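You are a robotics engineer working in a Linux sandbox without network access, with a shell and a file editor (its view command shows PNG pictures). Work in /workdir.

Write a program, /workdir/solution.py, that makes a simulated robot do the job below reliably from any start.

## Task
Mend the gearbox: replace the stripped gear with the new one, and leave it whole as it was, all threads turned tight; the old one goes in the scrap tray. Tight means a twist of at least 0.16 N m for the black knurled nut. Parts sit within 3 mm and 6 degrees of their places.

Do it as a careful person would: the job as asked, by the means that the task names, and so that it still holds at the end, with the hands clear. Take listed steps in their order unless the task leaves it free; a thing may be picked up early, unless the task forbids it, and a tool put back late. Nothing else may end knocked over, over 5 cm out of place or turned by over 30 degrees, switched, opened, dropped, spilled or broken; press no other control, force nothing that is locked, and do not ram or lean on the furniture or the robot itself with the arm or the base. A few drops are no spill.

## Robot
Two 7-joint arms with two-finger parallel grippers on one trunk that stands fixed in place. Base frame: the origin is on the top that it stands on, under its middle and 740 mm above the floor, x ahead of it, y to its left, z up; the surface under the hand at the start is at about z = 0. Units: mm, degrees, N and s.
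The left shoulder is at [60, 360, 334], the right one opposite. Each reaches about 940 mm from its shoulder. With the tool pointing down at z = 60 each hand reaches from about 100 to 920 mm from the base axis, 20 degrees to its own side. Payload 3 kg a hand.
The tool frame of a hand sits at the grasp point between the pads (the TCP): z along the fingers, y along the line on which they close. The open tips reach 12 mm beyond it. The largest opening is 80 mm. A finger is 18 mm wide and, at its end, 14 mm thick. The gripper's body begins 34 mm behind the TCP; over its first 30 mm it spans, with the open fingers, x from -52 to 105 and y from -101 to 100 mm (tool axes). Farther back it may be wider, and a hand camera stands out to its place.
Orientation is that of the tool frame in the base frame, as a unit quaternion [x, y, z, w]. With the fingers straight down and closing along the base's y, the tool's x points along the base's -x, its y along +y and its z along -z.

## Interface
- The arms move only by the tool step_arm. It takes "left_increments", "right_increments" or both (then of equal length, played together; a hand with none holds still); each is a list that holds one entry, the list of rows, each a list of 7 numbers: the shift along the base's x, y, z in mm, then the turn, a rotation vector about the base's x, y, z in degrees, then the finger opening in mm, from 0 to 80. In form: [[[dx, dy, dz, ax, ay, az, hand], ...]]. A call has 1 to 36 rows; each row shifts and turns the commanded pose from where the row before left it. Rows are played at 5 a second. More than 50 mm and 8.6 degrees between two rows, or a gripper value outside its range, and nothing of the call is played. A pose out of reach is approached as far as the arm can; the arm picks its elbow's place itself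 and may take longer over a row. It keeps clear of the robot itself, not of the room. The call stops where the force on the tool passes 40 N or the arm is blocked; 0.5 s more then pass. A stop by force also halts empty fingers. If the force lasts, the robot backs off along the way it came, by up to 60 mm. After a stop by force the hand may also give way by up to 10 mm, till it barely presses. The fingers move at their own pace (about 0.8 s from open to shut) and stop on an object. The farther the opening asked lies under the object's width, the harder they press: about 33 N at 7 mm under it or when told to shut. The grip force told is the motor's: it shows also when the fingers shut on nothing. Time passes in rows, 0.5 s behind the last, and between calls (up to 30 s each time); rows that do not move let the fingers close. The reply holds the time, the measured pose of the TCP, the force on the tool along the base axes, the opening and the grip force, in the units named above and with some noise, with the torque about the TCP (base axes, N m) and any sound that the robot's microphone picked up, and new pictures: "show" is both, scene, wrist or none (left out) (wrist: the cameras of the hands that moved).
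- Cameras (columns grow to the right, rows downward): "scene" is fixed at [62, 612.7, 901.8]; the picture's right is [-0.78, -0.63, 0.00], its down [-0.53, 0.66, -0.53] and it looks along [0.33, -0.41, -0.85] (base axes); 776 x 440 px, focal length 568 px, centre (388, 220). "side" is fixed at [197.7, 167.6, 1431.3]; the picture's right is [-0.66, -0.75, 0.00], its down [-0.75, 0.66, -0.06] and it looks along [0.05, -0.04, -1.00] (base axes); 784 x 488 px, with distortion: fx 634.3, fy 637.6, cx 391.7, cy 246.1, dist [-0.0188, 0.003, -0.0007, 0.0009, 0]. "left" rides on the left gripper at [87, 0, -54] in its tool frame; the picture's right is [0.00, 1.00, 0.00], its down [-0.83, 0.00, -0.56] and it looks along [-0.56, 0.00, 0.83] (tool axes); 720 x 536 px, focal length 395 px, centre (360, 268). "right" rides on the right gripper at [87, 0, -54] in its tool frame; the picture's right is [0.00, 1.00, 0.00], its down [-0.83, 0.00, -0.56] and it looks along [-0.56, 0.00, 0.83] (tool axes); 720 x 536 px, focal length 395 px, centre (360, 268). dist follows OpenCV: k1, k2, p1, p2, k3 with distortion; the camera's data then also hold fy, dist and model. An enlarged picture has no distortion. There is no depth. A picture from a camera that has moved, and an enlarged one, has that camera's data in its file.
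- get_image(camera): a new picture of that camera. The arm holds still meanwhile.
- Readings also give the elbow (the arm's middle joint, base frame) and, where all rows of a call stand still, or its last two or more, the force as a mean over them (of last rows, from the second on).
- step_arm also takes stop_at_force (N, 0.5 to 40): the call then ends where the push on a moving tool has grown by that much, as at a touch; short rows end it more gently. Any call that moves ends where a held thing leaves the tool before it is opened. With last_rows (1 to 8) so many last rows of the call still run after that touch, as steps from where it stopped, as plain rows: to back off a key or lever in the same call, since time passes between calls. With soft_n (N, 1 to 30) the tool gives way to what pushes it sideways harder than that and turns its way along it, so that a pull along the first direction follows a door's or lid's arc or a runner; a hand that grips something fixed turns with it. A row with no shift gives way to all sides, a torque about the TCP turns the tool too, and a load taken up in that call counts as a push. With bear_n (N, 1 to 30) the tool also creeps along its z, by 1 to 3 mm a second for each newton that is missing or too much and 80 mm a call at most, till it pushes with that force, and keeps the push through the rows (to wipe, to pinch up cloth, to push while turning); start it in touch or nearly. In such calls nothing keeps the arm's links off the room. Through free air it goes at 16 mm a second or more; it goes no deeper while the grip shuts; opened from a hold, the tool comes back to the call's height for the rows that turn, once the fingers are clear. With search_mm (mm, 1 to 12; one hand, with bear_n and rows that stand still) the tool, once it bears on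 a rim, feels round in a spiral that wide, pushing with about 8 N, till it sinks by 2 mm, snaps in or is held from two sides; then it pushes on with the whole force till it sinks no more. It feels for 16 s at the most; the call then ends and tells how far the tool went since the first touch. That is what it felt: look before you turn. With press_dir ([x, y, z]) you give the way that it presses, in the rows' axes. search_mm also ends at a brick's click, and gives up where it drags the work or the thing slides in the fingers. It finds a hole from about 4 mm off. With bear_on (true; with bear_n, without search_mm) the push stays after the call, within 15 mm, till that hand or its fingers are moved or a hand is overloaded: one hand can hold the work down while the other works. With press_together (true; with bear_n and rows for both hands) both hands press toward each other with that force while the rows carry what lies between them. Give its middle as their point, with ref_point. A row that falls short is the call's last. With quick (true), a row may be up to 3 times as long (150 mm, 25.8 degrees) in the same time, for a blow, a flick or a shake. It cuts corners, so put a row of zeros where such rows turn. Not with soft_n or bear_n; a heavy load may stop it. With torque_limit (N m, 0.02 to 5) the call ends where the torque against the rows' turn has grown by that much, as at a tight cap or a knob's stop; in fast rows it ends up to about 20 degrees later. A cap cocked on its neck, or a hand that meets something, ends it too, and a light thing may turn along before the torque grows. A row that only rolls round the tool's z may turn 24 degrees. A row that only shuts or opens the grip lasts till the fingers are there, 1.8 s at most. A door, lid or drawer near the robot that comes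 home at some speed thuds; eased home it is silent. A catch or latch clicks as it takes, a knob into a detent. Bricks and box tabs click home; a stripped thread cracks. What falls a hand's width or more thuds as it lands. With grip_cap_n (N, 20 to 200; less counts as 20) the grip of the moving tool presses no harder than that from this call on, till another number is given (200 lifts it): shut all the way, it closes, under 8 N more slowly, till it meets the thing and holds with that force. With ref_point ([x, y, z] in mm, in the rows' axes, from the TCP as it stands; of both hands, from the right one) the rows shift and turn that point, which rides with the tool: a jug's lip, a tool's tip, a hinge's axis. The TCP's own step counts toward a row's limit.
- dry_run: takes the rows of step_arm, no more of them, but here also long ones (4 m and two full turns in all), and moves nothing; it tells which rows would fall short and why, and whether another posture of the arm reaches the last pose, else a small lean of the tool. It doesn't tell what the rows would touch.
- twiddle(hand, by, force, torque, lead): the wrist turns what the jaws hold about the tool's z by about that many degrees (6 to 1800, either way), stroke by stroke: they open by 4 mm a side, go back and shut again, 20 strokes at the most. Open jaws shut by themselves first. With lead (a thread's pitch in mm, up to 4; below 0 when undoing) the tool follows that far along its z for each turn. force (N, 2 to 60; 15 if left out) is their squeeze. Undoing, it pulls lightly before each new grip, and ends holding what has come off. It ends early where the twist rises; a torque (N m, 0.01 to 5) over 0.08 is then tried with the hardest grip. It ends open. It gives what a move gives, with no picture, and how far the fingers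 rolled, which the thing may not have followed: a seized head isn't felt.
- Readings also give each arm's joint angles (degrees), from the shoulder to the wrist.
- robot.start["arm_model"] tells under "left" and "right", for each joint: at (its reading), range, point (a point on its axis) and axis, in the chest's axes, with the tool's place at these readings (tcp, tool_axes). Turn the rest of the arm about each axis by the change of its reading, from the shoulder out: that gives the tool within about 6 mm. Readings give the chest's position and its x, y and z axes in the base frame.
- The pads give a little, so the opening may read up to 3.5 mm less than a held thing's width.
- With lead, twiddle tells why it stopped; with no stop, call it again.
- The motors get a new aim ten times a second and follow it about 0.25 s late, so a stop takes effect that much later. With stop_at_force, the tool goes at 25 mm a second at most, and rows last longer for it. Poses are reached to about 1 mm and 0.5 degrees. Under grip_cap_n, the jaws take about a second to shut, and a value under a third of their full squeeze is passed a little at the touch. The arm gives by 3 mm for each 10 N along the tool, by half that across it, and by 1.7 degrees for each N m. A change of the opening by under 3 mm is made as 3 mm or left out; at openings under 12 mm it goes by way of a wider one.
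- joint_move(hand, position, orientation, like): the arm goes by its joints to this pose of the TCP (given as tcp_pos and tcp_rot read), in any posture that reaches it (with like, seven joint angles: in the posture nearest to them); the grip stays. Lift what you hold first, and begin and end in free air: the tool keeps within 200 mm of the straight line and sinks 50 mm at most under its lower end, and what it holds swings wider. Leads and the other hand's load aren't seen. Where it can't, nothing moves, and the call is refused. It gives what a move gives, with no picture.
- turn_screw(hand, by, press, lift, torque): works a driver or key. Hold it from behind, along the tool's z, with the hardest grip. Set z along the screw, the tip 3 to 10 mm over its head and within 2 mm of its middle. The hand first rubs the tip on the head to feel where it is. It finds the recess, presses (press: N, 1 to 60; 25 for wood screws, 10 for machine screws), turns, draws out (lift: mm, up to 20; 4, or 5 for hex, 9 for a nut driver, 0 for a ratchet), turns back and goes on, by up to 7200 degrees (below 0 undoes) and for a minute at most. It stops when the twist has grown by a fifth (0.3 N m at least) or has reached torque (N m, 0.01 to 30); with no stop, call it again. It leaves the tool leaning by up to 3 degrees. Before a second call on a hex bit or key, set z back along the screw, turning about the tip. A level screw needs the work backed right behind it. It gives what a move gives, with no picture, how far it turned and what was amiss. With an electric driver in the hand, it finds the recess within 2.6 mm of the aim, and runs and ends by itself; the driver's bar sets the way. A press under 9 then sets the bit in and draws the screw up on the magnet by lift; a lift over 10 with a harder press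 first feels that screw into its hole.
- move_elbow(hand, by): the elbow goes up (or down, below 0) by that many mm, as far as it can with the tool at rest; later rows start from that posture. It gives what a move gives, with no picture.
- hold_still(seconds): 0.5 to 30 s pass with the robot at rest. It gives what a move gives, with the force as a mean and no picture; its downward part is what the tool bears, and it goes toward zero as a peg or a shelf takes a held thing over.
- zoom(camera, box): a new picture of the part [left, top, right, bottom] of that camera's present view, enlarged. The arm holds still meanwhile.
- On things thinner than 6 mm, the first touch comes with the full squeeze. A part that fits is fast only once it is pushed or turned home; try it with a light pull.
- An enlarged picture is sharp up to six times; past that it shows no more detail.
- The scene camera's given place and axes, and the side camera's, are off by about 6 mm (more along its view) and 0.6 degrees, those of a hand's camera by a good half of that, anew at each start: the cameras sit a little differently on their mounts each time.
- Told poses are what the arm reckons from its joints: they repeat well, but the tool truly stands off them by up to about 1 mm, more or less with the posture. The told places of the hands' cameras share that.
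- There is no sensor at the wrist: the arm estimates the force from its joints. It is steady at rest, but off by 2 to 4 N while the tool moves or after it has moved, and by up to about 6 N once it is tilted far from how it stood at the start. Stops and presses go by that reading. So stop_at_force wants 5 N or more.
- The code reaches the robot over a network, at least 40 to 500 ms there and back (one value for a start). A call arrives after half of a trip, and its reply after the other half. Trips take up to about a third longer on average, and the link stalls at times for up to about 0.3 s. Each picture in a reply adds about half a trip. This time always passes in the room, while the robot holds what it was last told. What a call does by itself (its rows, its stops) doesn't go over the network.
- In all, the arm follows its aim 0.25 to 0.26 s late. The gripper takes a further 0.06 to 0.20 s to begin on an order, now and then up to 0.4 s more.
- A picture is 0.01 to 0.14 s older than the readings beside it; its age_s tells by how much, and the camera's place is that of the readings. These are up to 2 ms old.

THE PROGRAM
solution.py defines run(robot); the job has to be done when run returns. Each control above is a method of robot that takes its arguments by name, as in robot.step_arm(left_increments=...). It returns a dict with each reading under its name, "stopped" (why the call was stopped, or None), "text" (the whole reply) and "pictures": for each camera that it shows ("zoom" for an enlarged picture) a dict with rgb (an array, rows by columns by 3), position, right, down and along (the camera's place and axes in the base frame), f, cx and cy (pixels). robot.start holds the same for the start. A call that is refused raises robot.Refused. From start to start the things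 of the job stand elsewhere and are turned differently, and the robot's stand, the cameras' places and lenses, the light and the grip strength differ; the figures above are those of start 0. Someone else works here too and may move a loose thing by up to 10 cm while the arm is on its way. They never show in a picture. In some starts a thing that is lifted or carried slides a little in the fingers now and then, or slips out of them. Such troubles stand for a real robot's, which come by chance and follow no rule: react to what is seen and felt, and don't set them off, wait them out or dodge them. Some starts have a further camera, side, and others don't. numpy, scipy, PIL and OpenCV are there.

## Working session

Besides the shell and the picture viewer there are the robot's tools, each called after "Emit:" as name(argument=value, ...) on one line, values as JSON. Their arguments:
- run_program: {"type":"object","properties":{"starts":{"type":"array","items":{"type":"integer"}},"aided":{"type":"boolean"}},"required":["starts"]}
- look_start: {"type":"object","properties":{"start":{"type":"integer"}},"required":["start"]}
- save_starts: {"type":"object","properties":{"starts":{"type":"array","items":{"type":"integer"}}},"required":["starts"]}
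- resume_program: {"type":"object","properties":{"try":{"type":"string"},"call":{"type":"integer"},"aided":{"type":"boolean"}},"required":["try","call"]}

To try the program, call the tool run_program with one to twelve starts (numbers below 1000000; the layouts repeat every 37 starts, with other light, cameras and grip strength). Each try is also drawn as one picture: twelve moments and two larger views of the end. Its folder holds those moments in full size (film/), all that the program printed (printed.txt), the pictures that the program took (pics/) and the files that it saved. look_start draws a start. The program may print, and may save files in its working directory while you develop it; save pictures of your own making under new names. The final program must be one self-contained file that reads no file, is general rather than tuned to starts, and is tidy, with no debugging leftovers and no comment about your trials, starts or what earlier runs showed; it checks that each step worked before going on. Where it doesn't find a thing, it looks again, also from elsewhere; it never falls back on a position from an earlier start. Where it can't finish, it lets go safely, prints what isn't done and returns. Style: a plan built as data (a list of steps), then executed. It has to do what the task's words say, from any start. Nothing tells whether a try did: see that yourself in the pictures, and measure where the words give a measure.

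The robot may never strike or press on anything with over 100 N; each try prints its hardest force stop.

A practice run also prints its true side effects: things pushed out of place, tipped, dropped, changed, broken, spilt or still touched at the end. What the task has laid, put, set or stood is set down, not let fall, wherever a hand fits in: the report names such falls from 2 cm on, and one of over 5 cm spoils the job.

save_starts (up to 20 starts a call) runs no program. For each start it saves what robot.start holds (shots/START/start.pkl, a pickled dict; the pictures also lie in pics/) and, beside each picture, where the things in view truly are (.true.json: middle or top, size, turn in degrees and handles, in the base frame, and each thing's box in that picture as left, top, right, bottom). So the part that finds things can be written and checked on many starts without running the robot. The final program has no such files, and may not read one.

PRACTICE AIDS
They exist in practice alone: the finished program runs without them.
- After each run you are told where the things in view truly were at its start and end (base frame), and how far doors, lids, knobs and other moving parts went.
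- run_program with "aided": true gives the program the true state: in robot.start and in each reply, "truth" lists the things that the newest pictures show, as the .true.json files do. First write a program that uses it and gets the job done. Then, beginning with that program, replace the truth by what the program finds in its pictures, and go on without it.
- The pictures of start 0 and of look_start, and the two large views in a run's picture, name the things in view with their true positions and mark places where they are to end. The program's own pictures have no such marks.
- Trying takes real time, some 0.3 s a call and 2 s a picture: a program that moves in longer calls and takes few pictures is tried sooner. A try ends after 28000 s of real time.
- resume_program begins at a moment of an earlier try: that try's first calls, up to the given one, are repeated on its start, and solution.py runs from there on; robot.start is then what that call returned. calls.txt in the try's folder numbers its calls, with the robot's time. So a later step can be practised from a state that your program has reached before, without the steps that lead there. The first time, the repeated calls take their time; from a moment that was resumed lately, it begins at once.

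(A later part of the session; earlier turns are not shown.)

```bash
cd /workdir && cat p2_job.py
```

```text
# ---------------------------------------------------------------- moving

TRAVEL_Z, SWING_Z, LOOK_Z = 185.0, 215.0, 165.0
FINGER_TIP, FINGER_THICK, WRIST_BACK = 12.0, 14.0, 210.0
# The gripper's body as a slab and the camera's bar: from and to along the tool's x, half width along its y.
BODY = [(-27.0, 27.0, 101.0), (-52.0, 105.0, 20.0)]
WRIST_REACH, ROLL_RANGE = (300.0, 770.0), 164.0
WRIST_FROM_OTHER_ARM, TCP_FROM_OTHER_ARM = 240.0, 195.0
REST = {"left": (380.0, 600.0, 450.0), "right": (400.0, -470.0, 560.0)}


class Trouble(Exception):
    """A step didn't work out."""


def orientation(yaw, pitch):
    """Fingers down, the camera looking toward `yaw`; with a pitch the wrist leans that way too."""
    return Rotation.from_euler("ZY", [yaw, pitch], degrees=True) * Rotation.from_quat([0, 1, 0, 0])


def backward(yaw, pitch):
    return orientation(yaw, pitch).apply([0, 0, -1.0])


def body_shadows(pitch, rise):
    """Where the gripper's body stays under `rise` above the TCP: middles along its heading, and half sizes."""
    c, s = np.cos(np.radians(pitch)), np.sin(np.radians(pitch))
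    for first, last, half_width in BODY:
        side, back = np.meshgrid(np.linspace(first, last, 30), np.arange(34.0, 250.0, 4.0))
        ahead = (back * s - side * c)[side * s + back * c < rise]
        if ahead.size:
            yield (ahead.min() + ahead.max()) / 2, (np.ptp(ahead) / 2, half_width)


class Arm:
    """One arm: `pose` and `width` are what it reads, `pitch` and `opening` what it was told."""

    def __init__(self, robot, side):
        model = robot.start["arm_model"][side]
        self.robot, self.side = robot, side
        self.shoulder = np.array(model["point"][0], float) + robot.start["chest position"]
        self.sense = np.sign(model["axis"][0][2])
        self.mount, self.resting, self.pitch, self.opening = None, False, 0.0, 80.0
        self.read(robot.start)
        eye, axes = View(robot.start["pictures"][side], np.zeros(6)).told
        self.tcp_from_camera = axes @ (self.pose[:3] - eye)

    def read(self, reply):
        position = np.array(reply[f"{self.side}_tcp_pos"], float)
        closing = Rotation.from_quat(reply[f"{self.side}_tcp_rot"]).apply([0, 1.0, 0])
        self.pose = np.r_[position, self.unwrapped(np.degrees(np.arctan2(-closing[0], closing[1])), position)]
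        self.width = float(reply[f"{self.side}_opening"])

    def bearing(self, position):
        offset = np.asarray(position)[..., :2] - self.shoulder[:2]
        return np.degrees(np.arctan2(offset[..., 1], offset[..., 0]))

    def easiest_yaw(self, position):
        """The yaw that leaves the last joint in the middle of its range."""
        return self.bearing(position) + 45.0 * self.sense

    def unwrapped(self, yaw, position, period=360.0):
        middle = self.easiest_yaw(position)
        return middle + wrap(yaw - middle, period)

    def reaches(self, position, yaw, pitch=0.0):
        wrist = position + WRIST_BACK * backward(yaw, pitch)
        out, other = apart(wrist, self.shoulder), self.shoulder * [1, -1, 1]
        return ((WRIST_REACH[0] < out) & (out < WRIST_REACH[1])
                & (apart(wrist, other) > WRIST_FROM_OTHER_ARM) & (apart(position, other) > TCP_FROM_OTHER_ARM)
                & (np.abs(wrap(yaw - self.easiest_yaw(wrist))) < ROLL_RANGE - 18)
                & ((pitch <= 15) | (np.abs(wrap(yaw - self.bearing(position))) < 50)))

    def stretch(self, position, yaw, pitch):
        """By how much a pose that the arm reaches lies outside its comfortable range."""
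        wrist, other = position + WRIST_BACK * backward(yaw, pitch), self.shoulder * [1, -1, 1]
        out = apart(wrist, self.shoulder)
        return (np.maximum(360 - out, 0) + np.maximum(out - 710, 0)
                + np.maximum(300 - apart(wrist, other), 0) + np.maximum(260 - apart(position, other), 0))

    def swing(self, position, yaw, pitch=0.0):
        """Takes the empty hand there by the joints, high above everything, into an easy posture."""
        self.rise(SWING_Z)
        position = np.array(position, float)
        bearing = self.bearing(position + WRIST_BACK * backward(yaw, pitch))
        yaw = self.unwrapped(yaw, position)
        like = [self.sense * bearing, 0.0, 0.0, 135.0, 0.0, 50.0, self.sense * (bearing - yaw)]
        try:
            reply = self.robot.joint_move(hand=self.side, position=position.tolist(), like=[float(q) for q in like],
                                          orientation=orientation(yaw, pitch).as_quat().tolist())
        except self.robot.Refused as refusal:
            raise Trouble(f"the {self.side} arm can't get there") from refusal
        self.read(reply)
        self.pitch, self.resting = pitch, False
        if reply["stopped"] or np.linalg.norm(self.pose[:3] - position) > 8:
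            raise Trouble(f"the {self.side} arm was held up on its way")

    def rest(self):
        if not self.resting:
            self.swing(REST[self.side], 0.0)
            self.resting = True

    def rows(self, shift=(0, 0, 0), turn=0.0, step=30.0, turn_step=8.0):
        count = int(max(1, np.ceil(np.linalg.norm(shift) / step), np.ceil(abs(turn) / turn_step)))
        return [[*(np.asarray(shift, float) / count).tolist(), 0.0, 0.0, float(turn) / count, self.opening]] * count

    def play(self, rows, **limit):
        """Plays the rows and lets the arm settle. Tells whether the limit ended them."""
        rows = rows + self.rows()
        for first in range(0, len(rows), 36):
            reply = self.robot.step_arm(**{f"{self.side}_increments": [rows[first:first + 36]]}, **limit)
            self.read(reply)
            if reply["stopped"]:
                if limit and "asked" in reply["stopped"]:
                    return True
                raise Trouble(reply["stopped"])
        return False

    def move(self, position, yaw=None, step=30.0, touch=None):
        """A straight move. With `touch` it ends at that force, and tells whether it did."""
        turn = 0.0 if yaw is None else self.unwrapped(yaw, position) - self.pose[3]
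        if self.play(self.rows(position - self.pose[:3], turn, step), **{"stop_at_force": touch} if touch else {}):
            return True
        if np.linalg.norm(self.pose[:3] - position) > 10:
            raise Trouble(f"the {self.side} arm doesn't reach that far")
        return False

    def lift(self, by, **options):
        return self.move(self.pose[:3] + by * UP, **options)

    def rise(self, z):
        if self.pose[2] < z - 2:
            self.lift(z - self.pose[2])

    def grip(self, opening, squeeze=200.0):
        self.opening = float(opening)
        self.play(self.rows(), grip_cap_n=squeeze)

    def look(self):
        picture = self.robot.get_image(camera=self.side)["pictures"][self.side]
        view = View(picture, np.zeros(6) if self.mount is None else self.mount)
        self.pose = np.r_[view.told[0] + self.tcp_from_camera @ view.told[1], self.pose[3]]
        return view


# ---------------------------------------------------------------- the job

OVERVIEWS = [((330.0, 50.0, 520.0), 0.0), ((350.0, -120.0, 470.0), 20.0), ((360.0, 160.0, 470.0), 20.0)]
# Places from which the camera is measured: turn from the heading, back, aside, height, pitch.
UPRIGHT_VIEWS = [(0, 0, 0, 300, 15), (-90, 0, 0, 230, 0), (90, 0, 0, 230, 0),
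                 (0, 20, 70, 230, 0), (0, 20, -70, 230, 0), (0, 45, 0, SWING_Z, 0)]
LEANING_VIEWS = [(0, 0, 0, 270, 30), (-50, 0, 0, 250, 30), (50, 0, 0, 250, 30), (0, 0, 50, 230, 40), (0, 0, -50, 230, 40)]
PITCHES = (0.0, 15.0, -15.0, 28.0, 40.0)
GOOD_SCORE, SLIDE = 0.3, 1.5
# With this squeeze the pads slip round a nut at about twice the twist that it needs.
NUT_SQUEEZE, NUT_LOOSE = 28.0, 30.0
TRIES = 6
# Where a part is tried that lands on top of its pin: distances from the pin's seen place, and directions.
FEELING = [(0.0, [0]), (1.1, [180, 0, 120, 300, 60, 240]), (2.1, range(0, 360, 36))]


@dataclass
class Grasp:
    arm: Arm
    yaw: float
    pitch: float

    def hold(self, part):
        return part.shape.leaning_hold if self.pitch else part.shape.hold

    def resembles(self, other):
        return (self.arm, self.pitch) == (other.arm, other.pitch) and abs(wrap(self.yaw - other.yaw)) < 25


class Job:
    """What is known of the scene, and the steps that the plan is made of."""

    def __init__(self, robot):
        self.left, self.right = Arm(robot, "left"), Arm(robot, "right")
        self.arm = self.worker = self.right
        self.board = self.gearbox = self.tray = None
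        self.mounted = {part: 0.0 for part in (OLD_GEAR, GREEN_GEAR, YELLOW_GEAR, COVER, MOTOR_NUT, OUTPUT_NUT)}
        self.loose = {}
        self.load = self.held = self.held_seen = None
        self.bad_spots, self.failed_grasps = [], []

    # -- where things are

    def board_gap(self, places):
        return Block(self.board[:3], self.board[3], BOARD_HALF).gap(Block(places, self.board[3], (0, 0)))

    def on_board(self, places, margin=0.0):
        return self.board_gap(places) < margin

    def in_tray(self, place):
        return Block(self.tray[:3], self.tray[3], TRAY_HALF).gap(Block(place[:3], 0.0, (0, 0))) < 0

    def ground(self, place):
        return TRAY_FLOOR if self.in_tray(place) else BOARD_TOP if self.on_board(place[:3]) else 0.0

    def obstacles(self, without=None):
        """All that the hand has to keep off; what lies beyond the board's ends and far side counts as tall."""
        box, tray, tall = self.gearbox, self.tray, GEARBOX_TOP
        blocks = [Block(box[:3], box[3], PLATE_HALF, PLATE_TOP), Block(box[:3], box[3], COVER_HALF, tall),
                  Block(np.zeros(3), 0.0, (65, 65), tall),
                  Block(placed([0, BOARD_HALF[1] + 150, 0], self.board), self.board[3], (600, 100), tall)]
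        blocks += [Block(placed([end * (BOARD_HALF[0] + 115), 0, 0], self.board), self.board[3], (100, 300), tall)
                   for end in (-1, 1)]
        blocks += [Block(tray[:3] + turned([TRAY_HALF[0] - 3, 0, 0], tray[3] + turn), tray[3] + turn,
                         (3, TRAY_HALF[1]), TRAY_TOP) for turn in (0, 90, 180, 270)]
        return blocks + [Block(pose[:3], pose[3], part.shape.half, pose[2] + part.shape.height)
                         for part, pose in self.loose.items() if part is not without]

    def clearance(self, part, foot, grasp):
        """How far the hand keeps from everything else when it holds the part with its foot there."""
        hold, least = grasp.hold(part), np.inf
        z = np.max(foot[..., 2]) + hold.height
        fingers = Block(foot, grasp.yaw, (24 if grasp.pitch else 9, hold.opening / 2 + FINGER_THICK - 3))
        for block in self.obstacles(part):
            if block.top > z - FINGER_TIP:
                least = np.minimum(least, block.gap(fingers))
            for ahead, half in body_shadows(grasp.pitch, block.top + 3 - z):
                least = np.minimum(least, block.gap(Block(foot + turned([ahead, 0, 0], grasp.yaw), grasp.yaw, half)))
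        return least

    def stud_reach(self, arm):
        return min(apart(seat_of(nut, self.gearbox), arm.shoulder) for nut in (MOTOR_NUT, OUTPUT_NUT))

    def heading(self):
        """The worker's yaw at the gearbox: along it, the fingers closing across."""
        return self.worker.unwrapped(self.gearbox[3], self.gearbox, 180.0)

    def other(self, arm):
        return self.left if arm is self.right else self.right

    def use(self, arm):
        self.other(arm).rest()
        self.arm = arm
        if arm.mount is None:
            self.measure_camera(arm)
        return arm

    def survey(self):
        """Finds the board, the gearbox, the tray and the new gear from high above."""
        self.left.rest()
        for position, yaw in OVERVIEWS:
            self.right.swing(position, yaw, 15.0)
            if self.read_overview(self.right.look()):
                self.worker = max(self.left, self.right, key=self.stud_reach)
                return
        raise Trouble("the kit isn't all in sight")

    def read_overview(self, view):
        below = raised(OVERVIEWS[0][0], 0.0)
        score, self.board = search(view, view.blueness(), BOARD, below, (120, 240), np.arange(-111, -68, 1.5), 4.0)
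        if score < 0.2:
            return False
        span = BOARD_HALF[1] + 60, BOARD_HALF[0] + 40
        score, box = search(view, view.tone(RED), PLATE, self.board, span, np.arange(0, 180, 2.0), 2.5, self.on_board)
        if score < 0.45:
            return False
        yellow = view.tone(YELLOWISH)
        self.gearbox = max((box + [0, 0, 0, turn] for turn in (0, 180)), key=lambda pose: np.mean(
            view.sample(yellow, view.project(placed(HUB.points * [0.7, 0.7, 1], seat_of(YELLOW_GEAR, pose)))[None])))
        self.tray = self.sight_tray(view, self.board, span)
        if self.tray is None:
            return False
        score, self.loose[NEW_GEAR] = glimpse(view, NEW_GEAR, raised(self.board, BOARD_TOP), span, self.open_ground(NEW_GEAR, view))
        return score > 0.5

    @staticmethod
    def sight_tray(view, near, span):
        score, pose = search(view, view.tone(REDDISH), TRAY, raised(near, 0.0), span, np.arange(0, 90, 2.0), 2.0)
        return pose if score > 0.5 else None

    def open_ground(self, part, view, tried=()):
        """Tells at which places the part could lie in view without being one of the other things."""
        taken = [pose for other, pose in self.loose.items() if other is not part] + list(tried)

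        def allowed(places):
            free = [self.on_board(places, 15.0)] + [apart(places, pose) > 18 for pose in taken]
            for z, half in (PLATE_TOP, PLATE_HALF), (STUD_TOP, COVER_HALF):
                crossing = places + (view.eye - places) * (z - BOARD_TOP - part.shape.height) / (view.eye[2] - BOARD_TOP)
                free.append(Block(self.gearbox[:3], self.gearbox[3], half).gap(Block(crossing, 0.0, (0, 0))) > 0)
            return np.all(free, axis=0)

        return allowed

    def measure_camera(self, arm):
        """Finds how the hand's camera really sits, from views of the gearbox with the hand turned and shifted."""
        upright = arm is self.worker
        views, poses = [], []
        for turn, back, aside, z, pitch in UPRIGHT_VIEWS if upright else LEANING_VIEWS:
            easiest = arm.easiest_yaw(self.gearbox)
            yaw = (self.heading() if upright else arm.bearing(self.gearbox)) + turn
            yaw = np.clip(yaw, easiest - ROLL_RANGE + 12, easiest + ROLL_RANGE - 12)
            try:
                arm.swing(self.gearbox[:3] + turned([-back, aside, z], yaw), yaw, pitch)
            except Trouble:
                continue
            view, heights = arm.look(), np.arange(-12, 13, 4.0)
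            pose = sight_gearbox(view, self.gearbox, 18, 3, heights)
            if pose is None:
                pose = sight_gearbox(view, self.gearbox, 130, 45, heights[1::2])
                if pose is None:
                    continue
< truncated lines 310-484 >
...aced(level_grid(BOARD_TOP * UP, (43, 15), 8.0).reshape(-1, 3), self.board)
        lying = [Block(self.tray[:3], self.tray[3], TRAY_HALF), Block(self.gearbox[:3], self.gearbox[3], PLATE_HALF)]
        lying += [Block(pose[:3], pose[3], other.shape.half) for other, pose in self.loose.items()] + kept_free
        taking = np.array([self.strain(part, spots, Grasp(taker, yaw, 0.0)) for yaw in yaws])
        best = np.inf, None, None
        for yaw in yaws:
            body = Block(spots, yaw if part is COVER else self.board[3], shape.half)
            gap = np.min([body.gap(block) for block in lying], axis=0)
            corners = [spots + turned([x * shape.half[0], y * shape.half[1], 0], body.yaw) for x in (-1, 1) for y in (-1, 1)]
            inset = -np.max([self.board_gap(corner) for corner in corners], axis=0)
            proper = np.abs(self.seat_twist(part, np.r_[0, 0, 0, yaw + twist], yaws)) < 20
            cost = self.strain(part, spots, Grasp(giver.arm, yaw, giver.pitch)) + taking[proper].min(axis=0)
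            cost += 4 * np.maximum(35 - gap, 0) + 4 * np.maximum(25 - inset, 0) + 0.15 * apart(spots, self.gearbox)
            cost += 0.2 * np.abs(giver.arm.unwrapped(yaw, spots) - giver.yaw) + 0.2 * apart(spots, source)
            cost[(gap < 15) | (inset < 3)] = np.inf
            if cost.min() < best[0]:
                best = cost.min(), spots[np.argmin(cost)], yaw
        return best

    def free_spot(self, taker):
        """Where and with which yaw the hand can leave its load for `taker`, sparing the room that the cover needs."""
        arm, part, spared = self.arm, self.load, []
        if COVER in self.mounted:
            _, foot, yaw = self.best_spot(COVER, self.gearbox, Grasp(self.worker, self.heading(), 0.0),
                                          self.gearbox[3] - self.heading(), self.worker, self.bad_spots)
            spared = [] if foot is None else [Block(foot, yaw, COVER_HALF)]
        for kept_free in self.bad_spots + spared, self.bad_spots:
            _, foot, yaw = self.best_spot(part, arm.pose, Grasp(arm, arm.pose[3], arm.pitch), self.held[3], taker, kept_free)
            if foot is not None:
                return foot, yaw
        raise Trouble(f"there is no room for the {part.name}")

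    def set_down(self, foot, yaw):
        """Lowers the load till it stands there, lets go and draws back."""
        arm, part = self.arm, self.load
        goal = foot - turned(self.held[:3], yaw)
        self.go_over(raised(goal, TRAVEL_Z), yaw, arm.pitch)
        early = arm.move(goal + 9 * UP, step=5.0, touch=11.0)
        if early or not arm.move(goal - 5 * UP, step=1.5, touch=7.0) or arm.pose[2] - goal[2] > 7:
            self.bad_spots.append(Block(foot, yaw, part.shape.half))
            raise Trouble(f"the {part.name} found no firm stand")
        arm.lift(0.6)
        pose = self.release()
        self.loose[part] = np.r_[raised(pose, foot[2]), pose[3]]
        arm.rise(TRAVEL_Z)

    def take_upright(self, part, taker):
        """Ends with the part upright in that arm's hand, if need be by way of a free spot on the board."""
        for _ in range(3):
            self.take(part)
            proper = abs(self.seat_twist(part, self.held, 0.0)) < 20
            if self.arm is taker and taker.pitch == 0 and proper:
                return
            self.set_down(*self.free_spot(taker))
        raise Trouble(f"the {part.name} can't be taken upright")

    # -- the steps

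    def bring_within_reach(self, part):
        """Moves a part that the worker can't take upright where it lies."""
        grasp = self.choose_grasp(part) if self.load is None else None
        if grasp is None or grasp.arm is not self.worker or grasp.pitch:
            self.take(part)
            self.set_down(*self.free_spot(self.worker))

    def put_aside(self, part):
        if part not in self.loose:
            self.take(part)
            self.set_down(*self.free_spot(self.worker))

    def tray_spot(self, part, arm):
        """The best room, place and yaw with which that arm can set the part into the tray."""
        options = [(-np.inf, None, None)]
        for yaw in self.tray[3] + np.arange(0, 360, 7.5):
            spots = placed(level_grid(TRAY_FLOOR * UP, (5, 5), 4.0).reshape(-1, 3), self.tray)
            room = np.minimum(self.clearance(part, spots, Grasp(arm, yaw, 0.0)), 9.0)
            room = np.where(arm.reaches(spots, yaw), room - apart(spots, self.tray) / 10, -np.inf)
            room -= abs(arm.unwrapped(yaw, self.tray) - arm.easiest_yaw(self.tray)) / 100
            options.append((room.max(), spots[np.argmax(room)], yaw))
        return max(options, key=lambda option: option[0])

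    def discard(self, part):
        """Sets the part down in the tray, with the other arm if the worker has no room there."""
        arm = self.worker if self.tray_spot(part, self.worker)[0] > 1 else self.other(self.worker)
        self.take_upright(part, arm)
        for _ in range(4):
            room, foot, yaw = self.tray_spot(part, arm)
            if room < -3:
                raise Trouble("the hand has no room at the tray")
            self.go_over(raised(foot, TRAVEL_Z), yaw)
            pose = self.sight_tray(arm.look(), self.tray, 130)
            if pose is None:
                arm.lift(130)
                pose = self.sight_tray(arm.look(), self.tray, 200)
            if pose is None:
                break
            moved, self.tray = apart(pose, self.tray), pose
            if moved < 20:
                self.set_down(*self.tray_spot(part, arm)[1:])
                return
        raise Trouble("the tray isn't in sight")

    def fit(self, part):
        """Lowers the part over its pin till it sits, feeling for the pin and for the gaps between the teeth."""
        rise = THREAD_LENGTH if part.shape is NUT else 0.0
        if self.mounted.get(part, np.inf) <= rise:
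            return
        self.take_upright(part, self.worker)
        arm, seen = self.worker, self.see_load(self.look_at_gearbox())
        if apart(seen, self.held_seen) > SLIDE:
            self.set_down(*self.free_spot(arm))
            raise Trouble(f"the {part.name} slid in the fingers")
        seat = seat_of(part, self.gearbox, rise)
        yaw = self.heading() + wrap(seat[3] - self.held[3] - self.heading(), part.shape.period)
        goal = seat[:3] - turned(self.held[:3], yaw)
        above = goal + (part.pin_top + 2.5 - seat[2]) * UP
        shifts = [turned([radius, 0, 0], yaw + angle) for radius, angles in FEELING for angle in angles]
        twists = [0.0, 4.0, -4.0, 8.0, 2.0, -2.0]
        arm.move(raised(goal, arm.pose[2]), yaw)
        if arm.move(above + 6 * UP, step=5.0, touch=11.0):
            raise Trouble(f"something is in the way of the {part.name}")
        arm.move(above + 3 * UP, yaw)
        while True:
            arm.lift(goal[2] - 4 - arm.pose[2], step=1.5, touch=9.0)
            short = arm.pose[2] - goal[2]
            if short < part.shape.play:
                break
            on_teeth = part.shape in GEARS and short < 2 * ON_TEETH
            (twists if on_teeth else shifts).pop(0)
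            if not (shifts and twists):
                raise Trouble(f"the {part.name} doesn't go on")
            if on_teeth:
                arm.lift(2.5)
                arm.move(arm.pose[:3], yaw + twists[0])
            else:
                arm.lift(4.5, step=3.0)
                arm.move(raised(goal + shifts[0], arm.pose[2]), yaw + twists[0])
        arm.lift(0.6)
        self.release()
        self.mounted[part] = rise
        arm.rise(TRAVEL_Z)
        if part is COVER:
            self.check_height(part)

    def grip_nut(self, nut, way):
        """Grips a nut on its stud for a half turn that way, the fingers clear of the hub at both ends."""
        self.look_at_gearbox()
        pose = seat_of(nut, self.gearbox, np.clip(self.mounted[nut], 0, THREAD_LENGTH))
        yaws = pose[3] + NUT.hold_phase + np.arange(-720, 720, NUT.period)
        yaw = min(yaws[np.abs(wrap(yaws - pose[3], 180)) < 46],
                  key=lambda start: abs(start + 90 * way - self.worker.easiest_yaw(pose)))
        self.close_on(nut, pose, Grasp(self.worker, yaw, 0.0))
        return yaw

    def turn_nut(self, nut, by):
        """Turns the held nut, following its thread."""
        self.arm.play(self.arm.rows(by / 360 * THREAD_PITCH * UP, by, turn_step=22.5))
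        self.mounted[nut] += by / 360 * THREAD_PITCH

    def regrip_nut(self, nut, start):
        """After a half turn from `start`: lets go, swings the fingers back above the hub and grips again."""
        arm = self.arm
        z = nut.seat_z + np.clip(self.mounted[nut], 0, THREAD_LENGTH) + NUT.hold.height
        axis = raised((start + arm.pose) / 2, z)
        arm.opening = NUT_LOOSE
        rows = arm.rows() + arm.rows((HUB_TOP + FINGER_TIP + 3 - arm.pose[2]) * UP)
        arm.opening = NUT.hold.opening - 2
        arm.play(rows + arm.rows() + arm.rows(turn=start[3] - arm.pose[3], turn_step=23.0))
        arm.move(axis, start[3], step=5.0)
        arm.grip(0, NUT_SQUEEZE)
        if abs(arm.width - NUT.hold.width) > 3:
            raise Trouble(f"the fingers missed the {nut.name}")

    def unscrew(self, nut):
        """Turns the nut till it is free and lifts it off."""
        if nut not in self.mounted:
            return
        yaw = self.grip_nut(nut, 1)
        while self.mounted[nut] < 2 * THREAD_LENGTH:
            start = np.r_[self.arm.pose[:3], yaw]
            self.turn_nut(nut, 180.0)
            if self.mounted[nut] > THREAD_LENGTH + 0.6 and self.draw_off(nut):
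                self.arm.rise(TRAVEL_Z)
                return
            self.regrip_nut(nut, start)
        raise Trouble(f"the {nut.name} doesn't come off")

    def twist_till_slipping(self, nut):
        """Up to half a turn by half lobes. Tells whether the nut stood still three times while the fingers went on."""
        phases = [self.see_load(self.arm.look())[3]]
        for _ in range(12):
            self.turn_nut(nut, -NUT.period / 2)
            phases.append(self.see_load(self.arm.look())[3])
            if len(phases) > 3 and np.all(np.abs(wrap(np.diff(phases[-4:]), NUT.period)) > NUT.period / 4):
                return True
        return False

    def tighten(self, nut):
        """Runs the nut down and twists it on till the fingers slip round it."""
        self.fit(nut)
        yaw = self.grip_nut(nut, -1)
        for _ in range(int(2 * THREAD_LENGTH / THREAD_PITCH) + 8):
            start = np.r_[self.arm.pose[:3], yaw]
            if self.mounted[nut] > THREAD_PITCH / 2:
                self.turn_nut(nut, -180.0)
            elif self.twist_till_slipping(nut):
                self.release()
                self.check_height(nut)
                return
            self.regrip_nut(nut, start)
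        raise Trouble(f"the {nut.name} doesn't get tight")

    def check_height(self, part):
        """Feels with shut fingers whether the part's top is as low as it should be."""
        arm = self.arm
        top = seat_of(part, self.gearbox)[:3] + (part.shape.height + FINGER_TIP) * UP
        arm.rise(top[2] + 16)
        arm.move(top + 16 * UP)
        arm.grip(0)
        touched = arm.move(top - 4 * UP, step=1.5, touch=8.0)
        high = arm.pose[2] - top[2]
        arm.rise(TRAVEL_Z)
        if not touched or high > 2.0:
            self.mounted[part] = max(high, 0.1) if part is COVER else 0.0
            raise Trouble(f"the {part.name} doesn't sit right")

    def inspect(self):
        """Checks from above that the gearbox stands there and that the stripped gear lies in the tray."""
        self.look_at_gearbox()
        arm = self.use(self.right)
        for position, yaw in OVERVIEWS:
            arm.swing(position, yaw, 15.0)
            view = arm.look()
            tray = self.sight_tray(view, self.tray, 130)
            if tray is not None and glimpse(view, OLD_GEAR, raised(tray, TRAY_FLOOR), 34)[0] > 0.5:
                return
        raise Trouble("the stripped gear doesn't show in the tray")

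    # -- when a step fails

    def locate(self, part):
        """Looks for a part that the hand has lost: on its pin if the hand was there, else all over the board."""
        at_pin = apart(self.arm.pose, seat_of(part, self.gearbox)) < 12
        rise = self.mounted.pop(part, THREAD_LENGTH if part.shape is NUT else 0.0)
        self.loose[part] = np.r_[raised(self.arm.pose, BOARD_TOP), 0.0]
        if at_pin:
            view, seat = self.look_at_gearbox(), seat_of(part, self.gearbox, rise)
            score, pose = sight(view, part, seat, True)
            if score > GOOD_SCORE:
                del self.loose[part]
                self.mounted[part] = ON_TEETH if part.shape in GEARS and apart(pose, seat) > 4 else rise
                return
        self.loose[part] = self.scan(part, [])

    def recover(self):
        """Lets go of what isn't carried, brings the hand clear and looks for what it has lost."""
        arm, part = self.arm, self.load
        lost = part and self.has_slipped()
        if lost or part in self.mounted or part in self.loose:
            self.load = None
        if self.load is None and arm.opening < arm.width - 1:
            arm.grip(arm.width + 4)
        arm.rise(TRAVEL_Z)
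        if lost:
            self.locate(part)

    def attempt(self, action, *parts):
        for left in reversed(range(TRIES)):
            try:
                return getattr(self, action)(*parts)
            except Trouble:
                if not left:
                    raise
                with suppress(Trouble):
                    self.recover()

    def withdraw(self):
        """Sets down what is still held and takes both hands away."""
        self.recover()
        if self.load:
            self.set_down(*self.free_spot(self.arm))
        self.arm.rest()


PLAN = [
    ("survey",),
    ("bring_within_reach", NEW_GEAR),
    ("unscrew", OUTPUT_NUT), ("put_aside", OUTPUT_NUT),
    ("unscrew", MOTOR_NUT), ("put_aside", MOTOR_NUT),
    ("put_aside", COVER), ("put_aside", YELLOW_GEAR), ("put_aside", GREEN_GEAR),
    ("discard", OLD_GEAR),
    ("fit", NEW_GEAR), ("fit", GREEN_GEAR), ("fit", YELLOW_GEAR), ("fit", COVER),
    ("fit", MOTOR_NUT), ("tighten", MOTOR_NUT),
    ("fit", OUTPUT_NUT), ("tighten", OUTPUT_NUT),
    ("inspect",),
]


def describe(step):
    return " ".join([step[0].replace("_", " ")] + [f"the {part.name}" for part in step[1:]])


def run(robot):
    job = Job(robot)
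    for number, step in enumerate(PLAN):
        try:
            job.attempt(*step)
        except (Trouble, robot.Refused) as trouble:
            print(f"Stopped: {trouble}. Not done: {'; '.join(map(describe, PLAN[number:]))}.")
            break
    else:
        print("The gearbox is mended and the stripped gear is in the tray.")
    try:
        job.withdraw()
    except (Trouble, robot.Refused) as trouble:
        print(f"The hands aren't clear: {trouble}.")
```

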